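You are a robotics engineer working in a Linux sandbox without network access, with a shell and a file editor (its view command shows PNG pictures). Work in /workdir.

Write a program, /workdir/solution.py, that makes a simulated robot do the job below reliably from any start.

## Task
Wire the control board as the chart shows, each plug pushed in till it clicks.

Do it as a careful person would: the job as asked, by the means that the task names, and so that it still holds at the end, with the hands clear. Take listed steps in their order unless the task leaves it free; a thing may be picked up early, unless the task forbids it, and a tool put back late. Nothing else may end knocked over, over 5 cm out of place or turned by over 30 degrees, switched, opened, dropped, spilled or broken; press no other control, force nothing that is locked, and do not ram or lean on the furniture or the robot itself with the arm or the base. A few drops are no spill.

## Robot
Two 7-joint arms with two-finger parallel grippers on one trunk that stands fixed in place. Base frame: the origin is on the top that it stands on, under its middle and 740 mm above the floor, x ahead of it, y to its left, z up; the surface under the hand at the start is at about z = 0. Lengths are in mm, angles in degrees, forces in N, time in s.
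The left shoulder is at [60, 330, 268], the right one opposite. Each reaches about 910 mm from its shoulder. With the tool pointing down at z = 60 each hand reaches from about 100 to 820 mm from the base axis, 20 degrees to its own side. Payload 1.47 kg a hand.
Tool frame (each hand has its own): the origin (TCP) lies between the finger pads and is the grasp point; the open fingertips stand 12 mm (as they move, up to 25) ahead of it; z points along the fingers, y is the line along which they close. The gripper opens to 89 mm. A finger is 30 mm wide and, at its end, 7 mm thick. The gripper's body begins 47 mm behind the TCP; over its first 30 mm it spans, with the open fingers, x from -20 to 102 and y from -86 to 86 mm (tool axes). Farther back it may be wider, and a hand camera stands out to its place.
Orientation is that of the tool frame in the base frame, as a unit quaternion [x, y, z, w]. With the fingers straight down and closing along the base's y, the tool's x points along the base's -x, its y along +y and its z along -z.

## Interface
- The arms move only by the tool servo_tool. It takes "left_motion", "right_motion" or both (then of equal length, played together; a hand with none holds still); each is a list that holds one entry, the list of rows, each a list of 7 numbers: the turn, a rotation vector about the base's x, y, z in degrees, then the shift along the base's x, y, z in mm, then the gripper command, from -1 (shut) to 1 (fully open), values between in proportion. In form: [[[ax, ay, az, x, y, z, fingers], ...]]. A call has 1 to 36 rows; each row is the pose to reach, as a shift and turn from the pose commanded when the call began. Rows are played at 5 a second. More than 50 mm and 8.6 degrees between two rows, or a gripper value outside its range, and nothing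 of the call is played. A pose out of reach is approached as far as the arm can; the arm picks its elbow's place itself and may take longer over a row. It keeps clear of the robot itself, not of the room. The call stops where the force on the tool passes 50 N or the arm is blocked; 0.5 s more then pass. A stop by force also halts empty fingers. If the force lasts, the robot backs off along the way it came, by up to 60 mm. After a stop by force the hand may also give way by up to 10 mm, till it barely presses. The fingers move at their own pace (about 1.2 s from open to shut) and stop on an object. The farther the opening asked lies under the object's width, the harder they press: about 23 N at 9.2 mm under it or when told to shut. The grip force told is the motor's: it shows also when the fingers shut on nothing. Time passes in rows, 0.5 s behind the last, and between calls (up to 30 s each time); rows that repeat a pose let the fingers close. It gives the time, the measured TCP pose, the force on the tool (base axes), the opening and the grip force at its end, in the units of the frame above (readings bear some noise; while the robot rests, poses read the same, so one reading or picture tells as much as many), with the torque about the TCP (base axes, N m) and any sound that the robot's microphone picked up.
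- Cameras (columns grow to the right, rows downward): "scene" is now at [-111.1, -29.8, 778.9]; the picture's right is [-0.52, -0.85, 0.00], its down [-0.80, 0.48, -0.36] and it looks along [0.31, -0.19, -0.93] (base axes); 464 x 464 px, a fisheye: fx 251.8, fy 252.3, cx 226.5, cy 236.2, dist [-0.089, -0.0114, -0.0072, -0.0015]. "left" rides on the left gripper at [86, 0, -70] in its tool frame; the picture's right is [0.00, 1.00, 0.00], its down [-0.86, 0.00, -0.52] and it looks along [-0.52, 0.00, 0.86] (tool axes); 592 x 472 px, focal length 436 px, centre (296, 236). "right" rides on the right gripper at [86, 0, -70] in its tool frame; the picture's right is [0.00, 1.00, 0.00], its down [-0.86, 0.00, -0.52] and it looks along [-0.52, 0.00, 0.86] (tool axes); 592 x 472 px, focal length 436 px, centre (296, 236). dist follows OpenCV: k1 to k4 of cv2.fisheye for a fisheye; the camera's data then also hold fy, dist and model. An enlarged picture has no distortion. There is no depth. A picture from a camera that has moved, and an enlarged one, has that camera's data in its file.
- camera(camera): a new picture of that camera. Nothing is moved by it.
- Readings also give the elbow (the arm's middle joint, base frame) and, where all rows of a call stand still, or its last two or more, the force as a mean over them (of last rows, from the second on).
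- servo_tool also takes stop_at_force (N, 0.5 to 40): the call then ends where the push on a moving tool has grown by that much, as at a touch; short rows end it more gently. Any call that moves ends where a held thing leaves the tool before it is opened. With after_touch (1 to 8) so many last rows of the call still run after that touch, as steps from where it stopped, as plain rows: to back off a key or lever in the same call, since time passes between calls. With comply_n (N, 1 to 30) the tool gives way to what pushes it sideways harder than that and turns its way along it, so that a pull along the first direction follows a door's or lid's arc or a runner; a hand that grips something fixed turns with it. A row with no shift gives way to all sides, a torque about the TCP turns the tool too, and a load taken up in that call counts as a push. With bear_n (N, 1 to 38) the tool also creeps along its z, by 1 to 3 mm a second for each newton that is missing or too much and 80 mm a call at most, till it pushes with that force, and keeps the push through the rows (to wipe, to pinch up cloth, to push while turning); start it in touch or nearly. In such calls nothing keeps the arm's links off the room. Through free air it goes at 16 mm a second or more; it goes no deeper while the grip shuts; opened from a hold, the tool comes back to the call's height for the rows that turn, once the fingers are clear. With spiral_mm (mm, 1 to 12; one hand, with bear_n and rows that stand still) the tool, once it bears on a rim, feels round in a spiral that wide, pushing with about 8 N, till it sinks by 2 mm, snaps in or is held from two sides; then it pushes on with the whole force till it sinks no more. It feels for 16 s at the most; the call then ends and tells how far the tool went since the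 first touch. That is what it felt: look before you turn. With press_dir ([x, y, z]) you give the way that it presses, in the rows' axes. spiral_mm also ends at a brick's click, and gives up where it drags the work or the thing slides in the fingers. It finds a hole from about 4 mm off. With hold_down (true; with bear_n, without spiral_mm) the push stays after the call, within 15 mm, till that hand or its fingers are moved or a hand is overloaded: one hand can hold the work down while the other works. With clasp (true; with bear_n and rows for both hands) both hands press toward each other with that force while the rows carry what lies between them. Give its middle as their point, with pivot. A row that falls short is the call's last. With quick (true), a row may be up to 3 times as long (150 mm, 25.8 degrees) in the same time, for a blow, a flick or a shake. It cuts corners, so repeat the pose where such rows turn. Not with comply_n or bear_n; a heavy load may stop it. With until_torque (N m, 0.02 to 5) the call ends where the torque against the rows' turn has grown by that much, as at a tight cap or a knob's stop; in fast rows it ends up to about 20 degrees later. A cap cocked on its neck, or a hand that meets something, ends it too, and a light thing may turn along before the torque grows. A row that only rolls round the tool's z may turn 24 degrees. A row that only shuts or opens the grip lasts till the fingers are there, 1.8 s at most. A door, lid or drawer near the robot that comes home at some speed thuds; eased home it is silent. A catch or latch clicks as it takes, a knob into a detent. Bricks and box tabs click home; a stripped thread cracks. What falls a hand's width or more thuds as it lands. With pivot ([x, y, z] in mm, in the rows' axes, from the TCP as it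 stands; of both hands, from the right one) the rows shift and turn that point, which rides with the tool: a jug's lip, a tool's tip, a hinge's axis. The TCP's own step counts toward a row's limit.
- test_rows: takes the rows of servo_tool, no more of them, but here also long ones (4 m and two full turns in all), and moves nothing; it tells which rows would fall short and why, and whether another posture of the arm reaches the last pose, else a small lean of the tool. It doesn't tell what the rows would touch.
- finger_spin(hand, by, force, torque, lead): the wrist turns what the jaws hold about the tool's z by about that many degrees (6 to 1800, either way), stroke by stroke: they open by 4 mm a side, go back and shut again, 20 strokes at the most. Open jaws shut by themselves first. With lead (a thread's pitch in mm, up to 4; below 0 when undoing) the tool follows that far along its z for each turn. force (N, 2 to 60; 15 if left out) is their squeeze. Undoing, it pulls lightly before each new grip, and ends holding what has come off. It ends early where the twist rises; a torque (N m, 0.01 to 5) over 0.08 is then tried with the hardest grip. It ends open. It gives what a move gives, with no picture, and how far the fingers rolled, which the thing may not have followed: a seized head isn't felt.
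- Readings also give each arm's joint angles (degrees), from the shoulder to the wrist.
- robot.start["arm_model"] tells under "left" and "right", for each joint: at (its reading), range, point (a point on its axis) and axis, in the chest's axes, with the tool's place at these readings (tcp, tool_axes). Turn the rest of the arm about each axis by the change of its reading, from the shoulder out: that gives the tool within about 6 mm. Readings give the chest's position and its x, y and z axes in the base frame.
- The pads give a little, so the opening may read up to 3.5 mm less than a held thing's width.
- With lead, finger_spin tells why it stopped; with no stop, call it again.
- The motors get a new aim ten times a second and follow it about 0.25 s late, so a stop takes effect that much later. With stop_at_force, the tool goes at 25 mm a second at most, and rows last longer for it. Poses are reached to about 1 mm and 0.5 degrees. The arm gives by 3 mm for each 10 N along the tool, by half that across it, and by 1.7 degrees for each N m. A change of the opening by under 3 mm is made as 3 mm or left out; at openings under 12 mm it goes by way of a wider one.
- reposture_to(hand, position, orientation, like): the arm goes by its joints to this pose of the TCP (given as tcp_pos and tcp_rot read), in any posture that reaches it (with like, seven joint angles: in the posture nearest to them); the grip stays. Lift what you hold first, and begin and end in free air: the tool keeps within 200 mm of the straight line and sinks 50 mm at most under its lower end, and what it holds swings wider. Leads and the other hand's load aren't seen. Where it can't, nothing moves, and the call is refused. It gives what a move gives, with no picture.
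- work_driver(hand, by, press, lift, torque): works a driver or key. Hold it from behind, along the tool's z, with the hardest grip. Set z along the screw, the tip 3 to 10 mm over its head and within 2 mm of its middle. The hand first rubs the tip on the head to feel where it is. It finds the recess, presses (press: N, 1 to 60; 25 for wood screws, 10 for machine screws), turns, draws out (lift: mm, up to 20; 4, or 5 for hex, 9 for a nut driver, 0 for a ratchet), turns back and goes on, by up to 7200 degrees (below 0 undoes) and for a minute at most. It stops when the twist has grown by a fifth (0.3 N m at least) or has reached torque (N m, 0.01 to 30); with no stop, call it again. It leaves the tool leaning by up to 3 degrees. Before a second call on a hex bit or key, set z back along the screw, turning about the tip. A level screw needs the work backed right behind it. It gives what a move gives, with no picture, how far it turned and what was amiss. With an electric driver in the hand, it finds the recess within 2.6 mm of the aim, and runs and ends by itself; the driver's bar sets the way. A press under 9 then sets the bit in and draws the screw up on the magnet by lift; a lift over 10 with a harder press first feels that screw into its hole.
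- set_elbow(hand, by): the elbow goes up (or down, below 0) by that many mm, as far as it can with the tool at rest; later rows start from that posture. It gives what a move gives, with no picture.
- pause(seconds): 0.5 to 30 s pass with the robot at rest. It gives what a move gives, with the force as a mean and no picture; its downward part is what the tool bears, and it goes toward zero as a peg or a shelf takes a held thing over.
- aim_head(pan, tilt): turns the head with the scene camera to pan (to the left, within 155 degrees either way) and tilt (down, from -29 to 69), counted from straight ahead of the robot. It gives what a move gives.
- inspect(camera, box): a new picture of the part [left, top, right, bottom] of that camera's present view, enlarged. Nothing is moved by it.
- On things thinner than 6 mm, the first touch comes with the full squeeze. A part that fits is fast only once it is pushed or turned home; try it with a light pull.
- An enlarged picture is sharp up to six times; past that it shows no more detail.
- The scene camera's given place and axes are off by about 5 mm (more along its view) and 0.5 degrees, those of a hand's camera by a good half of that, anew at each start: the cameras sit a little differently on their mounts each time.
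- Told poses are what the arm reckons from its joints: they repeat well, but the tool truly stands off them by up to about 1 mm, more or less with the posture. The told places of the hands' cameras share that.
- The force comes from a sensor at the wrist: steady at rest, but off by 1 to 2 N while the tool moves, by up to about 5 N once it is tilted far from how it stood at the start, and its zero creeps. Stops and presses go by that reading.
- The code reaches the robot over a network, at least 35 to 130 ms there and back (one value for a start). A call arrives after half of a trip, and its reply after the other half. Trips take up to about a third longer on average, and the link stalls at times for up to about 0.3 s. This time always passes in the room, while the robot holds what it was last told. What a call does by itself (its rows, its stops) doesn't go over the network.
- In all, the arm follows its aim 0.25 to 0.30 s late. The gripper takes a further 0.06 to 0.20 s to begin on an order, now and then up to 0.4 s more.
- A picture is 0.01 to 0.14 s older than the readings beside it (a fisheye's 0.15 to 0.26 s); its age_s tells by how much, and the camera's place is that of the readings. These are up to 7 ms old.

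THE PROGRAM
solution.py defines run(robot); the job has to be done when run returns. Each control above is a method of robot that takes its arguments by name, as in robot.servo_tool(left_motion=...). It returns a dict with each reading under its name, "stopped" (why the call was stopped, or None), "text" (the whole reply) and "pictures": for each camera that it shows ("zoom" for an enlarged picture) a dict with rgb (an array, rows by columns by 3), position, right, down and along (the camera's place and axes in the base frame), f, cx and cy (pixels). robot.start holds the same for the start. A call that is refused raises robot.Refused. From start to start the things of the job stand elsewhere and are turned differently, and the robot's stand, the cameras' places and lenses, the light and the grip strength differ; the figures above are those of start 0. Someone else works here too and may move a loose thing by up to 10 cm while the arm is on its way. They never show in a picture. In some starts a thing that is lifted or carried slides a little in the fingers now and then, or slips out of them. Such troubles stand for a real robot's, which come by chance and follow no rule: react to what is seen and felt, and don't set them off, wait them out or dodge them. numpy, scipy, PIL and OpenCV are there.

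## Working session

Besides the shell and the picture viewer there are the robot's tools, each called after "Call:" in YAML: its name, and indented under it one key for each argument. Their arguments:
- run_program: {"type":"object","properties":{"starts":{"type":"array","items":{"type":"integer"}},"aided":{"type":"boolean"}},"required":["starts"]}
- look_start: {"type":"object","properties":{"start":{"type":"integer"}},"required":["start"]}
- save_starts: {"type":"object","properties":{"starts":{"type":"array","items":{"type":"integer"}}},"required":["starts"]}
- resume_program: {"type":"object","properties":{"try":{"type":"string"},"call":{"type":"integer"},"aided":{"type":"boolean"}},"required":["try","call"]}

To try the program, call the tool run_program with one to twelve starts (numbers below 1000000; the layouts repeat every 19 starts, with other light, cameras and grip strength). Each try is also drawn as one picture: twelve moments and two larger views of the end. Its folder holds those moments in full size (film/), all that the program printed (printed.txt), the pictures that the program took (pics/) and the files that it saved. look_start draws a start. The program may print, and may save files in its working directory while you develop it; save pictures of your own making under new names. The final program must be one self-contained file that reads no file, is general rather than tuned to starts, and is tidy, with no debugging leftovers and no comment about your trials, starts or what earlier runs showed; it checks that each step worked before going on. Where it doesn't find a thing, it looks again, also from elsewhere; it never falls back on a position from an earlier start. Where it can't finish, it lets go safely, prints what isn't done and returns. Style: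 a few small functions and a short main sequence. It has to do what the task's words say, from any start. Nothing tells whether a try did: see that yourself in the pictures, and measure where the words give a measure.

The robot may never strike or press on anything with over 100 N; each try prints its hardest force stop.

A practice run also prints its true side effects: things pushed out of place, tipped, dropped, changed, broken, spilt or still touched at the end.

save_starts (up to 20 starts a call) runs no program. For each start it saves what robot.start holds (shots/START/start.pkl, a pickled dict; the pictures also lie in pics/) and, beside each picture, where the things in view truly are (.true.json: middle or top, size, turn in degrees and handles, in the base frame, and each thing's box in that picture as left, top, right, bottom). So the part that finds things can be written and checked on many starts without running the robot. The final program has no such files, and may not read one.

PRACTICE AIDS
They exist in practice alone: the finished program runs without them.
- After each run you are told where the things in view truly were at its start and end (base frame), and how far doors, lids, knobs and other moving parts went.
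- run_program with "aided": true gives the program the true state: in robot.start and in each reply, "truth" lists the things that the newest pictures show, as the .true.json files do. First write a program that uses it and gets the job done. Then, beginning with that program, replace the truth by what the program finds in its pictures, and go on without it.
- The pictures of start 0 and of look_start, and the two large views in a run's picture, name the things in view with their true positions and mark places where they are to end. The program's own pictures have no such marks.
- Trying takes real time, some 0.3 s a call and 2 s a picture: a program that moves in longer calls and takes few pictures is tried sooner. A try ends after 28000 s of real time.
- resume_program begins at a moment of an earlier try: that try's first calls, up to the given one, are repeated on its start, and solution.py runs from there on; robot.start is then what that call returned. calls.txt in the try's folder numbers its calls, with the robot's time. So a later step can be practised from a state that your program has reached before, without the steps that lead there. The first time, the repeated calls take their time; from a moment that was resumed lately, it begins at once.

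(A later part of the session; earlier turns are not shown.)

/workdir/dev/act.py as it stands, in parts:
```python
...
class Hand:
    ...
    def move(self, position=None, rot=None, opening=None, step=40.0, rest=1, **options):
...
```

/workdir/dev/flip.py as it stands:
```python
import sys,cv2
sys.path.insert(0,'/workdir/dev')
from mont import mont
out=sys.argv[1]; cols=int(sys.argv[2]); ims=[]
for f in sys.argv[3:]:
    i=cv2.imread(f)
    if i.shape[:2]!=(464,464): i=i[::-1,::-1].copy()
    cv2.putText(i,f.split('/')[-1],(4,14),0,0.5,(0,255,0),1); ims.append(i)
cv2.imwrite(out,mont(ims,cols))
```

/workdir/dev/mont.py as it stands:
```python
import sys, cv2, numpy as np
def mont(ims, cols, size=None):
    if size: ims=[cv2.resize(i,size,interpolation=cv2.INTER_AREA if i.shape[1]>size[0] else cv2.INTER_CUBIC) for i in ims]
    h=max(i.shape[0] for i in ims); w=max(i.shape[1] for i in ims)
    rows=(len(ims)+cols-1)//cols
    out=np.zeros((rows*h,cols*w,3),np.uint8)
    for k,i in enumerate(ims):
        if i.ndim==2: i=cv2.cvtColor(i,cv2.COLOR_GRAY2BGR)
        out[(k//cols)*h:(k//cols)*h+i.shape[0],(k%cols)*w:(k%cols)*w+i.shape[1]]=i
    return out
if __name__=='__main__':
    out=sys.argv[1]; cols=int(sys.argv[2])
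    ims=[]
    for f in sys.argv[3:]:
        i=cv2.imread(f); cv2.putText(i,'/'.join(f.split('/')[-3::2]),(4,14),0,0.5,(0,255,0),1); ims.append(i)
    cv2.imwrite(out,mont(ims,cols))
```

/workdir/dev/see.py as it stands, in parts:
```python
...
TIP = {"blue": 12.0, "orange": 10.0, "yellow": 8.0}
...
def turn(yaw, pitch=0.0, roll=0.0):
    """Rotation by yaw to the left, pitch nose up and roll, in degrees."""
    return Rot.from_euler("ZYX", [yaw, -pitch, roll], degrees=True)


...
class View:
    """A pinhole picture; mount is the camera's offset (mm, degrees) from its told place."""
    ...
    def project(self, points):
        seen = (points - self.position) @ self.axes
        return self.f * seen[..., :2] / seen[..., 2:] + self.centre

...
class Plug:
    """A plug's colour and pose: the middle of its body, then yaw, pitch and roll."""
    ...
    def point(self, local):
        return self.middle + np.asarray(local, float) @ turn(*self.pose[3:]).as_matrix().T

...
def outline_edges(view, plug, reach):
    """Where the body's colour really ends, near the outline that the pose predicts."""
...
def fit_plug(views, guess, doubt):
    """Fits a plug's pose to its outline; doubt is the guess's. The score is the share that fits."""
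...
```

Call:
run_program:
  starts: [21]
  aided: true

```text
start 21: the program ran to its end; ended at 289 s after 250 calls; force stops 0; side effects: none; picture: runs/010_start21/film.png
truly, at the start (base frame, mm): yellow bus lead middle [231.0, 173.0, 3.0]; yellow bus lead middle [317.0, 19.0, 3.0]; yellow bus lead middle [276.0, -68.0, 3.0]; yellow bus lead middle [212.0, -169.0, 3.0]; wiring chart middle [664.0, 137.0, 133.0], turned -87.0 degrees; white middle plate middle [470.0, -370.0, 15.0], turned -80.0 degrees; red roller middle [345.0, -318.0, 18.0], turned -90.0 degrees; red roller middle [297.0, -318.0, 18.0], turned -90.0 degrees; red roller middle [345.0, -366.0, 18.0], turned -90.0 degrees
truly, at the end (base frame, mm): blue network lead middle [336.0, 284.0, 6.0]; orange lamp lead middle [327.0, 239.0, 4.0]; yellow bus lead middle [231.0, 173.0, 3.0]; yellow bus plug middle [317.0, 196.0, 6.0], turned -89.0 degrees; yellow bus plug middle [318.0, 154.0, 6.0], turned -89.0 degrees; yellow bus lead middle [315.0, 120.0, 3.0]; yellow bus plug middle [398.0, 157.0, 6.0], turned -84.0 degrees; yellow bus plug middle [403.0, 115.0, 6.0], turned -84.0 degrees; yellow bus lead middle [317.0, 19.0, 3.0]; yellow bus plug middle [403.0, 44.0, 6.0], turned -87.0 degrees; yellow bus plug middle [405.0, 2.0, 6.0], turned -87.0 degrees; yellow bus lead middle [276.0, -68.0, 3.0]; yellow bus plug middle [363.0, -45.0, 6.0], turned -88.0 degrees; yellow bus plug middle [364.0, -87.0, 6.0], turned -88.0 degrees; yellow bus lead middle [212.0, -169.0, 3.0]; yellow bus plug middle [293.0, -130.0, 6.0], turned -77.0 degrees
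 250 seated [0, 2]
real 173
```

```bash
cd /workdir; cut -c1-260 runs/010_start21/log.txt | head -120
```

```text
  25 calib left 20 0.15 [  1.21  -2.64   1.4   -0.11   0.13   0.08 450.12 391.58  -0.    -0.    -0.    -0.01  -0.04  -0.13  -0.07   0.02   0.04  -0.02   0.09   0.13   0.     0.     0.  ]
  25 calib left 20 0.14 [  1.37  -2.59   1.35  -0.1    0.12   0.1  450.28 391.69  -0.     0.     0.    -0.11  -0.01  -0.13  -0.05   0.04   0.06   0.04   0.08   0.08   0.     0.     0.  ]
  25 calib left 20 0.07 [  1.32  -2.59   1.2   -0.09   0.13   0.1  450.19 391.65  -0.    -0.    -0.    -0.09   0.    -0.1   -0.05   0.03   0.03   0.01   0.03   0.14   0.     0.     0.  ]
  39 calib right 15 0.16 [  1.12  -1.04  -3.82   0.07   0.06  -0.16 448.44 393.72   0.    -0.     0.    -0.     0.    -0.     0.     0.    -0.     0.05   0.    -0.04   0.03   0.01  -0.04]
  39 calib right 15 0.13 [  1.15  -0.97  -3.75   0.06   0.06  -0.14 448.71 393.66   0.    -0.     0.     0.     0.     0.    -0.    -0.     0.     0.06   0.03  -0.05   0.02   0.02  -0.07]
  39 calib right 15 0.15 [  1.11  -1.01  -3.65   0.06   0.06  -0.15 448.44 393.65   0.    -0.     0.     0.    -0.     0.     0.    -0.    -0.    -0.    -0.     0.03   0.01   0.03  -0.08]
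  42 scene mount [ 0.47 -0.78 13.01  0.07 -0.36 -0.15] 0.53
  48 survey 64.0 [blue[376.4, 346.5, 6.0, -2.0, 0.0, 0.0]/1.00, blue[375.3, 388.6, 6.0, -2.0, 0.0, 0.0]/1.00]
  48 job left blue[375.3, 388.6, 6.0, -2.0, 0.0, 0.0]/1.00 -> 0 [450.2 391.6  27.2]
  53   close blue[375.3, 388.6, 6.0, -2.0, 0.0, 0.0]/1.00 blue[373.8, 388.6, 6.0, -2.0, 0.0, 0.0]/1.00 blue[375.6, 389.3, 5.9, 2.8, -2.9, -0.5]/0.72
  55   down [368.  388.4  26.8] [-0.1 -0.1  0.2] None
  56   shut [368.1 388.4  26.8] [-0.1 -0.1  0.2] 14.0
  60   held [  7.5   0.  -21.    0.   -2.9   0. ] blue[411.9, 391.1, 27.4, -0.5, 0.1, -0.1]/1.00 blue[416.5, 390.9, 23.5, -0.5, 6.2, -0.4]/0.86 d [ 4.5 -0.2 -3.8 -0.   6.1 -0.3] hole [ 0.  -1.8  0.3] 0.78
  61   aligned [-3.6 -0.1 -0.1] [ 0.  -0.1  0.1]
  62     2 [ 0.9 -0.2 -0.7] [-2.6  0.1 -2.3]  
  63     4 [ 2.4  0.1 -1.4] [-2.5  0.8 -4.1]  
  64     6 [ 3.1  0.1 -1.3] [-4.2  0.8 -3.7]  
  65     8 [ 6.  -0.  -1.5] [-3.9  0.4 -3.8]  
  66     10 [ 6.7  0.2 -1.4] [-7.2  0.2 -2.4]  
  67     12 [ 7.2  0.2 -1.3] [-9.3  0.1 -2.1]  
  68     14 [ 7.8  0.2 -1. ] [-12.4  -0.1   1.2]  
  69     16 [12.2  0.2 -1.1] [-8.1  0.1 -0.6] snap 
  70     pull [12.1  0.2 -1.3] [ 2.9  0.  -6.1]
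  82 survey 102.4 [blue[411.0, 331.4, 6.0, -22.0, 0.0, 0.0]/1.00]
  82 job left blue[411.0, 331.4, 6.0, -22.0, 0.0, 0.0]/1.00 -> 2 [450.  281.6  27.2]
  87   close blue[411.0, 331.4, 6.0, -22.0, 0.0, 0.0]/1.00 blue[411.0, 331.4, 6.0, -22.0, 0.0, 0.0]/1.00 blue[412.4, 331.5, 5.1, -16.9, -1.4, -0.6]/0.77
  89   down [405.6 333.4  26.7] [ 0.3 -0.1  0.5] None
  90   shut [405.6 333.4  26.7] [0.1 0.  0.8] 14.0
  94   held [  7.    0.  -21.7   0.   -1.4   0. ] blue[411.1, 281.3, 26.7, -0.1, 0.2, 0.1]/1.00 blue[406.6, 282.3, 31.5, 4.0, -6.4, 0.9]/0.75 d [-4.6  0.9  4.7  4.1 -6.6  0.8] hole [ 0.   0.5 -0.3] 0.88
  97   aligned [-3.5 -0.1  0.3] [-0.2  0.2  0.4]
  98     2 [ 0.9 -0.3 -0.5] [-2.7  0.  -0.4]  
  99     4 [ 1.  -0.2 -0.4] [-7.8 -0.4  2.5]  
 100     6 [ 1.1 -0.2 -0.5] [-11.9  -0.4   3.4]  
 101     8 [ 1.3 -0.2 -0.4] [-15.9  -0.3   5.2]  
 102     10 [ 1.4 -0.2 -0.4] [-19.9   0.    6. ]  
 103     12 [ 1.3  0.2 -0.4] [-23.9   0.2   7.3]  
 104     14 [ 1.6  0.3 -0.7] [-27.1   0.2   8. ]  
 105     16 [ 1.8  0.3 -0.7] [-28.6   0.3   6.6]  
 106     18 [ 3.4 -0.3 -1.5] [-30.3   0.4   5.7]  
 107     20 [ 4.7  0.  -2.3] [-30.8   0.7   4.6]  
 108     22 [ 6.8  0.  -3.3] [-30.9   0.5   2.9]  
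 110 SETBACK no click
 121 survey 145.6 [blue[406.5, 281.4, 6.0, -28.0, 0.0, 0.0]/1.00]
 121 job left blue[406.5, 281.4, 6.0, -28.0, 0.0, 0.0]/1.00 -> 2 [450.  281.6  27.2]
 126   close blue[406.5, 281.4, 6.0, -28.0, 0.0, 0.0]/1.00 blue[408.0, 279.9, 6.0, -28.0, 0.0, 0.0]/1.00 blue[407.2, 280.7, 6.0, -22.2, -6.5, -0.6]/0.84
 128   down [400.9 283.7  26.4] [-0.1 -0.4  0.3] None
 129   shut [400.9 283.7  26.4] [ 0.  -0.5  0.4] 14.0
 133   held [  7.    0.  -20.4   0.   -6.5   0. ] blue[411.8, 281.0, 27.4, -0.2, 0.2, -0.1]/1.00 blue[415.6, 281.3, 24.2, -0.5, 7.5, 0.3]/0.82 d [ 3.9  0.3 -3.1 -0.2  7.3  0.4] hole [0.  0.3 1.9] 0.67
 134   aligned [-3.  -0.  -0.1] [0.4 0.3 0.6]
 135     2 [ 0.7 -0.1  0.1] [-2.8 -0.8  0.4]  
 136     4 [ 0.8 -0.  -0.4] [-6.  -0.6  1.5]  
 137     6 [ 0.9 -0.1 -0.3] [-9.8 -0.6  1.7]  
 138     8 [ 1.  -0.1 -1.3] [-13.4  -0.1   2.6]  
 139     10 [ 1.  -0.1 -1.2] [-17.7   0.2   4. ]  
 140     12 [ 1.2 -0.1 -1.4] [-21.6   0.3   4.8]  
 141     14 [ 2.5 -0.4 -2.6] [-22.9  -0.3   2.8]  
 142     16 [ 3.2 -0.2 -3.5] [-24.6  -0.2   0.7]  
 143     18 [ 4.1 -0.1 -4.2] [-26.1   0.7  -1.5]  
 144     20 [ 4.9 -0.1 -4.8] [-28.1   1.4  -1. ]  
 145     22 [ 6.2 -0.1 -5.4] [-29.4   1.1  -2.1]  
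 147 SETBACK no click
 158 survey 186.7 [blue[408.9, 281.4, 6.0, -28.0, 0.0, 0.0]/1.00]
 158 job left blue[408.9, 281.4, 6.0, -28.0, 0.0, 0.0]/1.00 -> 2 [450.  281.6  27.2]
 163   close blue[408.9, 281.4, 6.0, -28.0, 0.0, 0.0]/1.00 blue[408.9, 281.4, 6.0, -28.0, 0.0, 0.0]/1.00 blue[409.3, 280.7, 5.7, -23.2, -4.9, -0.6]/0.83
 165   down [403.1 283.3  26.4] [0.  0.  0.7] None
 166   shut [403.1 283.3  26.5] [ 0.1 -0.1  0.7] 14.0
 170   held [  6.8   0.  -20.8   0.   -4.9   0. ] blue[412.2, 281.2, 26.9, 0.0, -0.0, 0.0]/1.00 blue[411.6, 281.7, 27.5, 0.1, 1.6, -0.9]/0.72 d [-0.6  0.5  0.6  0.1  1.6 -0.9] hole [0.  0.4 1.1] 0.76
 171   aligned [-2.8 -0.3 -0. ] [ 0.1 -0.3  0. ]
 172     2 [ 1.  -0.6 -0.3] [-2.8  0.3  0.6]  
 173     4 [ 1.1 -0.7 -0.5] [-5.7  0.7  1.7]  
 174     6 [ 1.2 -0.8 -0.7] [-10.    0.8   3. ]  
 175     8 [ 1.2 -0.8 -0.6] [-13.9   0.8   2.8]  
 176     10 [ 1.3 -0.7 -1. ] [-18.7   0.9   5.9]  
 177     12 [ 1.5 -0.7 -1.1] [-21.5   0.8   4.9]  
 178     14 [ 8.1  0.2 -3.3] [-11.    2.6  -2.8]  
 179     16 [ 8.4  0.2 -3.2] [-13.3   3.1  -1.8]  
 180     18 [ 9.   0.4 -3. ] [-16.7   2.6  -0.1]  
 181     20 [ 9.8  0.3 -3. ] [-18.7   2.3   0.6]  
 182     22 [13.8  0.2 -2.5] [-16.3   2.3  -0.2] snap 
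 183     pull [13.2  0.  -3.1] [ 3.4  2.3 -8.8]
 195 survey 228.6 [orange[338.2, 325.4, 6.0, 8.0, 0.0, 0.0]/1.00, orange[335.6, 267.2, 6.0, 0.0, 0.0, 0.0]/1.00]
 195 job left orange[338.2, 325.4, 6.0, 8.0, 0.0, 0.0]/1.00 -> 3 [449.9 244.7  27.2]
 200   close orange[338.2, 325.4, 6.0, 8.0, 0.0, 0.0]/1.00 orange[336.7, 325.4, 6.0, 4.0, 0.0, 0.0]/1.00 orange[338.9, 325.9, 5.1, 8.1, -1.7, 0.1]/0.89
 202   down [332.8 325.   28. ] [ 2.3 -0.5  3.6] None
 203   shut [331.7 325.   26.7] [ 0.1 -0.2  0.1] 14.0
      !! 205 servo_tool []  pop, pop
 207   held [  7.3   0.  -21.6   0.   -1.7   0. ] orange[412.3, 244.1, 27.6, -0.1, -0.1, 0.1]/1.00 orange[407.6, 244.9, 32.2, 4.6, -6.2, 1.6]/0.78 d [-4.7  0.8  4.6  4.7 -6.1  1.5] hole [ 0.   0.4 -0.5] 0.84
 208   aligned [-3.   0.  -0.1] [ 0.5 -0.2  0.2]
 209     2 [ 1.4 -0.1  0.1] [-1.9  1.   0.1]  
 210     4 [ 1.6 -0.1  0.2] [-7.2  1.4  2.2]  
 211     6 [ 1.7 -0.1  0.3] [-11.5   1.6   3.4]  
 212     8 [ 1.8 -0.1  0.3] [-15.9   1.7   5. ]  
 213     10 [ 1.9 -0.1  0.4] [-19.6   1.8   6.6]  
 214     12 [1.9 0.  0.4] [-21.3   2.    7.1]  
 215     14 [ 2.5 -0.1 -0.2] [-24.3   1.9   6.8]  
 216     16 [ 3.3  0.  -1.7] [-25.9   2.1   3.3]  
 217     18 [ 3.9 -0.1 -2.1] [-29.    2.    4.1]  
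 218     20 [ 9.   1.6 -5.1] [-21.6   2.9  -4.5]  
 219     22 [ 9.3  1.5 -5. ] [-24.3   4.2  -3.2]  
 221 SETBACK no click
 232 survey 271.4 [orange[401.4, 281.8, 6.0, 44.0, 0.0, 0.0]/0.97, orange[408.9, 245.0, 6.0, -8.0, 0.0, 0.0]/0.96]
 232 job left orange[401.4, 281.8, 6.0, 44.0, 0.0, 0.0]/0.97 -> 3 [449.9 244.7  27.2]
 237   close orange[401.4, 281.8, 6.0, 44.0, 0.0, 0.0]/0.97 orange[401.4, 281.8, 6.0, 40.0, 0.0, 0.0]/1.00 orange[402.6, 283.6, 5.9, 42.0, 2.0, -0.0]/0.73
      !! 239 servo_tool [] stopped in row 5 (left hand): the force on the tool changed by as much as was asked; the commanded pose now lies on the row's line None
 239   down [397.3 279.   39.2] [ 0.1 -0.1  0.3] stopped in row 5 (left hand): the force on the tool changed by as much as was asked; the commanded pose now lies on the row's line, as far along as the tool got
 240   shut [397.2 279.   39.1] [ 0.  -0.1  0.1] 0.0
 240 SETBACK bad grip
 250 seated [0, 2]
real 173
```

```bash
cd /workdir; p=runs/010_start21/pics; ls $p | grep png | tr '\n' ' '; python3 dev/flip.py dev/v.png 4 $p/079_zoom.png $p/192_zoom.png $p/229_zoom.png $p/248_zoom.png $p/060_zoom.png $p/094_zoom.png $p/207_zoom.png $p/220_zoom.png
```

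```text
000_left.png 000_right.png 000_scene.png 014_scene.png 015_zoom.png 016_zoom.png 017_zoom.png 018_zoom.png 021_left.png 024_left.png 026_left.png 028_left.png 031_left.png 038_right.png 041_right.png 043_right.png 045_right.png 048_right.png 052_scene.png 053_zoom.png 054_zoom.png 055_zoom.png 056_zoom.png 061_zoom.png 063_zoom.png 072_zoom.png 092_scene.png 093_zoom.png 094_zoom.png 095_zoom.png 096_zoom.png 101_zoom.png 103_zoom.png 111_zoom.png 129_zoom.png 137_scene.png 138_zoom.png 139_zoom.png 140_zoom.png 141_zoom.png 145_zoom.png 147_zoom.png 155_zoom.png 170_zoom.png 178_scene.png 179_zoom.png 180_zoom.png 181_zoom.png 182_zoom.png 186_zoom.png 188_zoom.png 196_zoom.png 218_scene.png 219_zoom.png 220_zoom.png 221_zoom.png 222_zoom.png 226_zoom.png 228_zoom.png 236_zoom.png 250_zoom.png 258_scene.png 259_zoom.png 260_zoom.png 261_zoom.png 262_zoom.png 266_zoom.png 268_zoom.png 278_scene.png 279_zoom.png 280_zoom.png 281_zoom.png 282_zoom.png [ WARN:0@0.009] global loadsave.cpp:275 findDecoder imread_('runs/010_start21/pics/079_zoom.png'): can't open/read file: check file path/integrity
Traceback (most recent call last):
  File "/workdir/dev/flip.py", line 7, in <module>
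    if i.shape[:2]!=(464,464): i=i[::-1,::-1].copy()
       ^^^^^^^
AttributeError: 'NoneType' object has no attribute 'shape'
```

```bash
cd /workdir; head -24 runs/010_start21/calls.txt | cut -c1-100; p=runs/010_start21/pics; python3 dev/flip.py dev/v.png 4 $p/094_zoom.png $p/220_zoom.png $p/260_zoom.png $p/280_zoom.png $p/072_zoom.png $p/111_zoom.png $p/236_zoom.png $p/250_zoom.png
```

```text
1 5.5 s reposture_to
2 7.4 s reposture_to
3 9.6 s reposture_to
4 12.1 s reposture_to
5 14.9 s reposture_to
6 17.1 s reposture_to
7 19.6 s reposture_to
8 22.4 s reposture_to
9 23.7 s aim_head
10 23.8 s camera
11 24.0 s inspect
12 24.1 s inspect
13 24.2 s inspect
14 24.4 s inspect
15 26.8 s servo_tool
16 28.0 s servo_tool
17 28.1 s camera
18 30.2 s servo_tool
19 30.3 s camera
20 32.4 s servo_tool
21 32.5 s camera
22 34.5 s servo_tool
23 34.7 s camera
24 36.7 s servo_tool
```

View /workdir/dev/v.png

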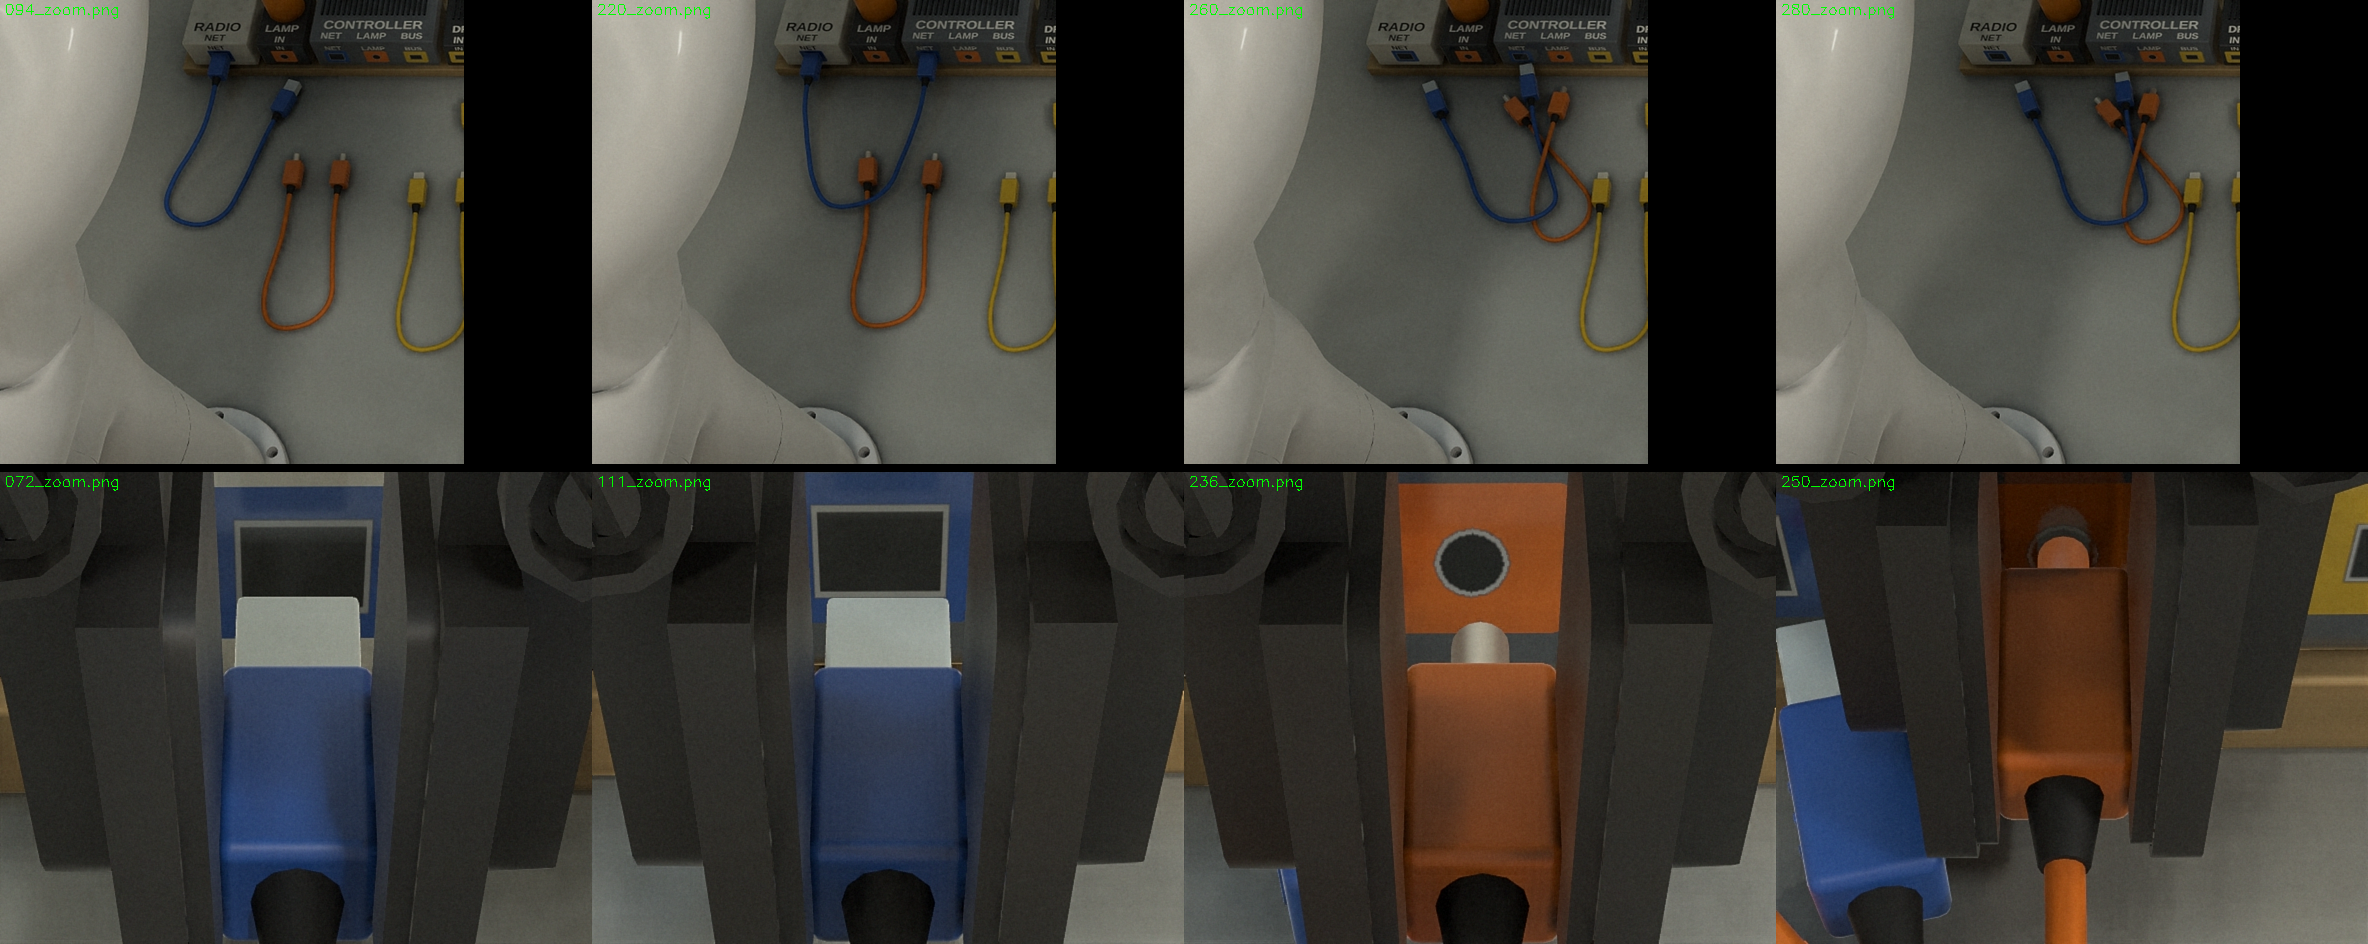

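```bash
cd /workdir; cat > dev/ld.py <<'EOF'
import glob,json,pickle,cv2,numpy as np
class Run:
    def __init__(s,d):
        s.d=d if d.startswith('/') or d.startswith('runs') else 'runs/'+d
        s.rec,s.truth,s.start=pickle.load(open(s.d+'/rec.pkl','rb'))
        fs=[f for f in sorted(glob.glob(s.d+'/pics/*.png'),key=lambda f:int(f.split('/')[-1].split('_')[0])) if not f.split('/')[-1].startswith('000_')]
        ns=[r[0] for r in s.rec if r[1] in('camera','inspect')]
        s.file=dict(zip(ns,fs[len(fs)-len(ns):])); s.call={r[0]:r for r in s.rec}
    def pic(s,n):
        f=s.file[n]; j=json.load(open(f[:-4]+'.json'))
        j={k:np.array(v) if isinstance(v,list) else v for k,v in j.items()}; j['rgb']=cv2.imread(f)[...,::-1].copy(); return j
    def reading(s,n):
        while 'left_tcp_pos' not in s.call[n][3]: n-=1
        return s.call[n][3]
def draw(im,pts,col,closed=False,k=1):
    cv2.polylines(im,[np.round((np.asarray(pts)*k+(k-1)/2)*16).astype(np.int32)],closed,col,1,cv2.LINE_AA,4)
EOF
cat > dev/v3.py <<'EOF'
import sys; sys.path.insert(0,'/workdir/dev')
from see import *; from ld import *; from mont import mont
R=Run('010_start21'); m=np.array([1.32,-2.59,1.2,-0.09,0.13,0.1])
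ims=[]
for ns,c,g in (((51,53),'blue',[375.6,389.3,6,2,0,0]),((124,126),'blue',[407.2,280.7,6,-22,0,0]),((198,200),'orange',[338.9,325.9,6,8,0,0]),((235,237),'orange',[402.6,283.6,6,42,0,0])):
    vs=[View(R.pic(n),m) for n in ns]
    p=fit_plug(vs,Plug(c,g),np.array([5,5,5,10,.1,.1])); print(p,[ (t['centre'],t['yaw']+90,t['tilt']) for t in R.truth[ns[1]] if 'plug' in t['name'] and c in t['name']])
    for v in vs:
        u=v.project(p.middle).astype(int); k=2
        im=cv2.resize(v.picture['rgb'][...,::-1],None,fx=k,fy=k,interpolation=cv2.INTER_CUBIC)
        l,n,f=outline_edges(v,p,.8); miss=((v.project(p.point(l))-f)*n).sum(1)+1
        for q,mm in zip(f,miss): cv2.circle(im,tuple((q*k+.5).round().astype(int)),1,(0,255,0) if abs(mm)<.15 else (0,0,255) if mm>0 else (255,255,0),-1)
        print(np.round([np.median(miss[(n@d)/np.linalg.norm(n,axis=1)>.85]) for d in ([0,1],[0,-1],[1,0],[-1,0])],2))
        a=np.linspace(0,2*np.pi,40)
        for x,r in((-12,3.7),(-20,2.6)): draw(im,v.project(p.point(np.c_[0*a+x,r*np.cos(a),r*np.sin(a)])),(255,0,255),k=k)
        w,h={'blue':(5.85,4),'orange':(2.75,2.75)}[c]
        draw(im,v.project(p.point([[12+TIP[c],y,z] for y,z in((w,h),(w,-h),(-w,-h),(-w,h))])),(255,0,255),True,k=k)
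        ims.append(im[max(0,u[1]*k-270):u[1]*k+270,max(0,u[0]*k-220):u[0]*k+220][::-1,::-1])
cv2.imwrite('dev/v.png',mont(ims,4))
EOF
python3 dev/v3.py
```

```text
blue[375.5, 389.4, 5.8, 2.8, -0.0, -0.0]/0.76 [([377.0, 389.0, 6.0], 3.0, 90), ([379.0, 347.0, 6.0], 3.0, 90)]
[0.25 0.2  0.25 0.05]
[0.   0.4  0.05 0.3 ]
blue[406.9, 280.8, 6.0, -21.9, -0.0, -0.0]/0.76 [([409.0, 280.0, 6.0], -22.0, 88)]
[0.   0.55 0.1  0.2 ]
[0.1 0.4 0.  0.1]
orange[338.9, 325.9, 4.9, 8.2, -0.0, -0.0]/0.89 [([339.0, 326.0, 6.0], 8.0, 90)]
[0.1  0.05 0.1  0.  ]
[0.   0.2  0.05 0.1 ]
orange[402.7, 283.6, 5.9, 41.9, 0.0, -0.0]/0.74 [([410.0, 246.0, 7.0], -6.0, 86), ([403.0, 284.0, 6.0], 42.0, 92)]
[-0.05  0.3   0.    0.  ]
[ 0.1 -0.1  0.   0.1]
```

View /workdir/dev/v.png

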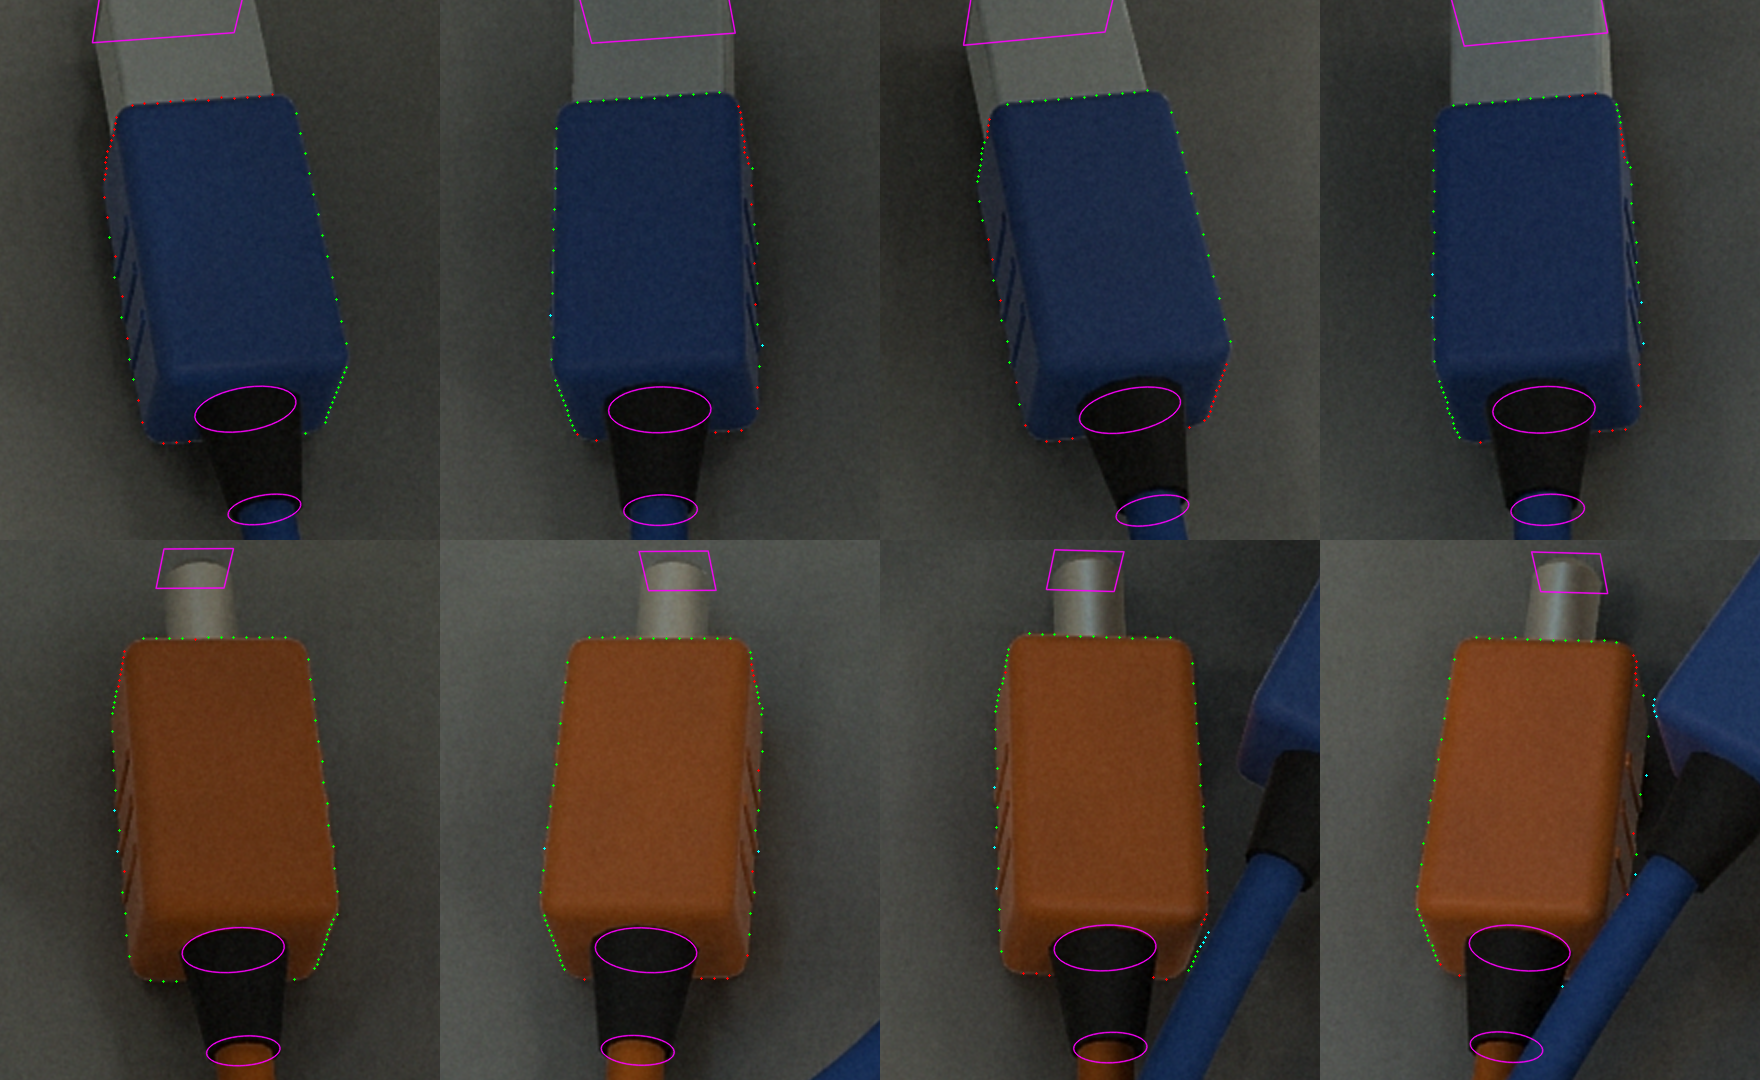

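```bash
cd /workdir; cat > dev/e1.py <<'EOF'
from act import *
import act
def run(robot):
    note=act.note
    h=Hand(robot,'left'); h.opening=0
    p0=h.position.copy(); p1=np.array([395,244.5,49.]); r0=h.rot
    for k in range(1,13):
        h.move(p0+(p1-p0)*k/12,turn(8*(1-k/12)),step=5)
        note(k,h.position,h.force,h.reply.get('heard'))
        if k%2==0: robot.camera(camera='left')
EOF
cat > solution.py <<'EOF'
import sys
sys.path.insert(0,'/workdir/dev')
def run(robot):
    import shim,e1,act
    e1.note=None
    class M: pass
    import types
    act.run=e1.run
    shim.go(robot,act)
EOF
```

```text
(no output)
```

Call:
resume_program:
  try: "010_start21"
  call: 204

```text
start 21: the program ran to its end; ended at 256 s after 18 calls; force stops 0; side effects: cb lead2 a is still touched; picture: runs/011_start21/film.png
truly, at the start (base frame, mm): yellow bus lead middle [231.0, 173.0, 3.0]; yellow bus lead middle [317.0, 19.0, 3.0]; yellow bus lead middle [276.0, -68.0, 3.0]; yellow bus lead middle [212.0, -169.0, 3.0]; wiring chart middle [664.0, 137.0, 133.0], turned -87.0 degrees; white middle plate middle [470.0, -370.0, 15.0], turned -80.0 degrees; red roller middle [345.0, -318.0, 18.0], turned -90.0 degrees; red roller middle [297.0, -318.0, 18.0], turned -90.0 degrees; red roller middle [345.0, -366.0, 18.0], turned -90.0 degrees
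truly, at the end (base frame, mm): blue network lead middle [354.0, 327.0, 17.0]; blue network plug middle [440.0, 282.0, 26.0], turned -90.0 degrees; orange lamp lead middle [318.0, 270.0, 9.0]; orange lamp plug middle [402.0, 245.0, 28.0], turned -90.0 degrees; orange lamp plug middle [391.0, 241.0, 6.0], turned -99.0 degrees; yellow bus lead middle [231.0, 173.0, 3.0]; yellow bus plug middle [317.0, 196.0, 6.0], turned -89.0 degrees; yellow bus lead middle [315.0, 120.0, 3.0]; yellow bus plug middle [398.0, 157.0, 6.0], turned -84.0 degrees; yellow bus lead middle [317.0, 19.0, 3.0]; yellow bus lead middle [276.0, -68.0, 3.0]; yellow bus plug middle [363.0, -45.0, 6.0], turned -88.0 degrees; yellow bus plug middle [364.0, -87.0, 6.0], turned -88.0 degrees; yellow bus lead middle [212.0, -169.0, 3.0]; yellow bus plug middle [293.0, -130.0, 6.0], turned -77.0 degrees; yellow bus plug middle [302.0, -171.0, 6.0], turned -77.0 degrees
  17 12 [395.2 244.5  48.2] [0.3 0.3 0. ] None
real 19
```

```bash
cd /workdir; cat runs/011_start21/log.txt; python3 dev/flip.py dev/v.png 3 $(ls runs/011_start21/pics/*left.png | tail -6); python3 - <<'EOF'
import sys; sys.path.insert(0,'dev')
from ld import *
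R=Run('010_start21')
for n in range(201,208): r=R.call[n]; print(n,r[1],{k:v for k,v in r[3].items() if k in('clock','left_tcp_pos','left_contact_force','heard','left_finger_gap','left_elbow')})
EOF
```

```text
   1 1 [337.3 318.3  51.6] [ 0.5  0.1 -0.1] None
   2 2 [342.9 311.7  51.5] [0.4 0.  0. ] None
   4 3 [347.6 304.8  51.3] [0.2 0.  0.5] None
   5 4 [353.4 298.1  51.5] [0.4 0.2 0.3] None
   7 5 [358.7 291.   50.8] [ 0.1  0.4 -0.6] None
   8 6 [363.8 284.9  50. ] [0.2 0.  0. ] None
  10 7 [369.5 278.   50. ] [0.3 0.2 0.4] None
  11 8 [374.4 271.5  49.7] [-0.1  0.2 -0.2] None
  13 9 [380.  265.   49.6] [ 0.2  0.3 -0.3] None
  14 10 [385.1 258.   49.1] [ 0.  -0.2  0.2] None
  16 11 [390.  251.3  49.2] [ 0.3 -0.2  0.2] None
  17 12 [395.2 244.5  48.2] [0.3 0.3 0. ] None
real 19
201 servo_tool {'clock': 234.6, 'left_tcp_pos': [331.9, 325.1, 59.8], 'left_contact_force': [0.4, -0.3, 0.5], 'left_finger_gap': 22.0, 'left_elbow': [159.1, 239.0, 534.1]}
202 servo_tool {'clock': 236.7, 'left_tcp_pos': [332.8, 325.0, 28.0], 'left_contact_force': [2.3, -0.5, 3.6], 'left_finger_gap': 22.3, 'left_elbow': [182.0, 240.9, 525.1]}
203 servo_tool {'clock': 238.4, 'left_tcp_pos': [331.7, 325.0, 26.7], 'left_contact_force': [0.1, -0.2, 0.1], 'left_finger_gap': 14.0, 'left_elbow': [182.0, 240.9, 525.1]}
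204 servo_tool {'clock': 239.8, 'left_tcp_pos': [331.7, 325.1, 52.0], 'left_contact_force': [0.1, -0.1, 0.2], 'left_finger_gap': 14.0, 'left_elbow': [164.0, 241.0, 532.1]}
205 servo_tool {'clock': 241.8, 'left_tcp_pos': [331.7, 244.6, 48.7], 'left_contact_force': [0.1, 0.0, -0.2], 'left_finger_gap': 14.0, 'left_elbow': [139.1, 212.0, 530.1], 'heard': 'pop, pop'}
206 servo_tool {'clock': 243.8, 'left_tcp_pos': [404.4, 244.1, 49.0], 'left_contact_force': [0.6, -0.3, 0.0], 'left_finger_gap': 14.0, 'left_elbow': [188.8, 189.0, 495.9]}
207 inspect {}
```

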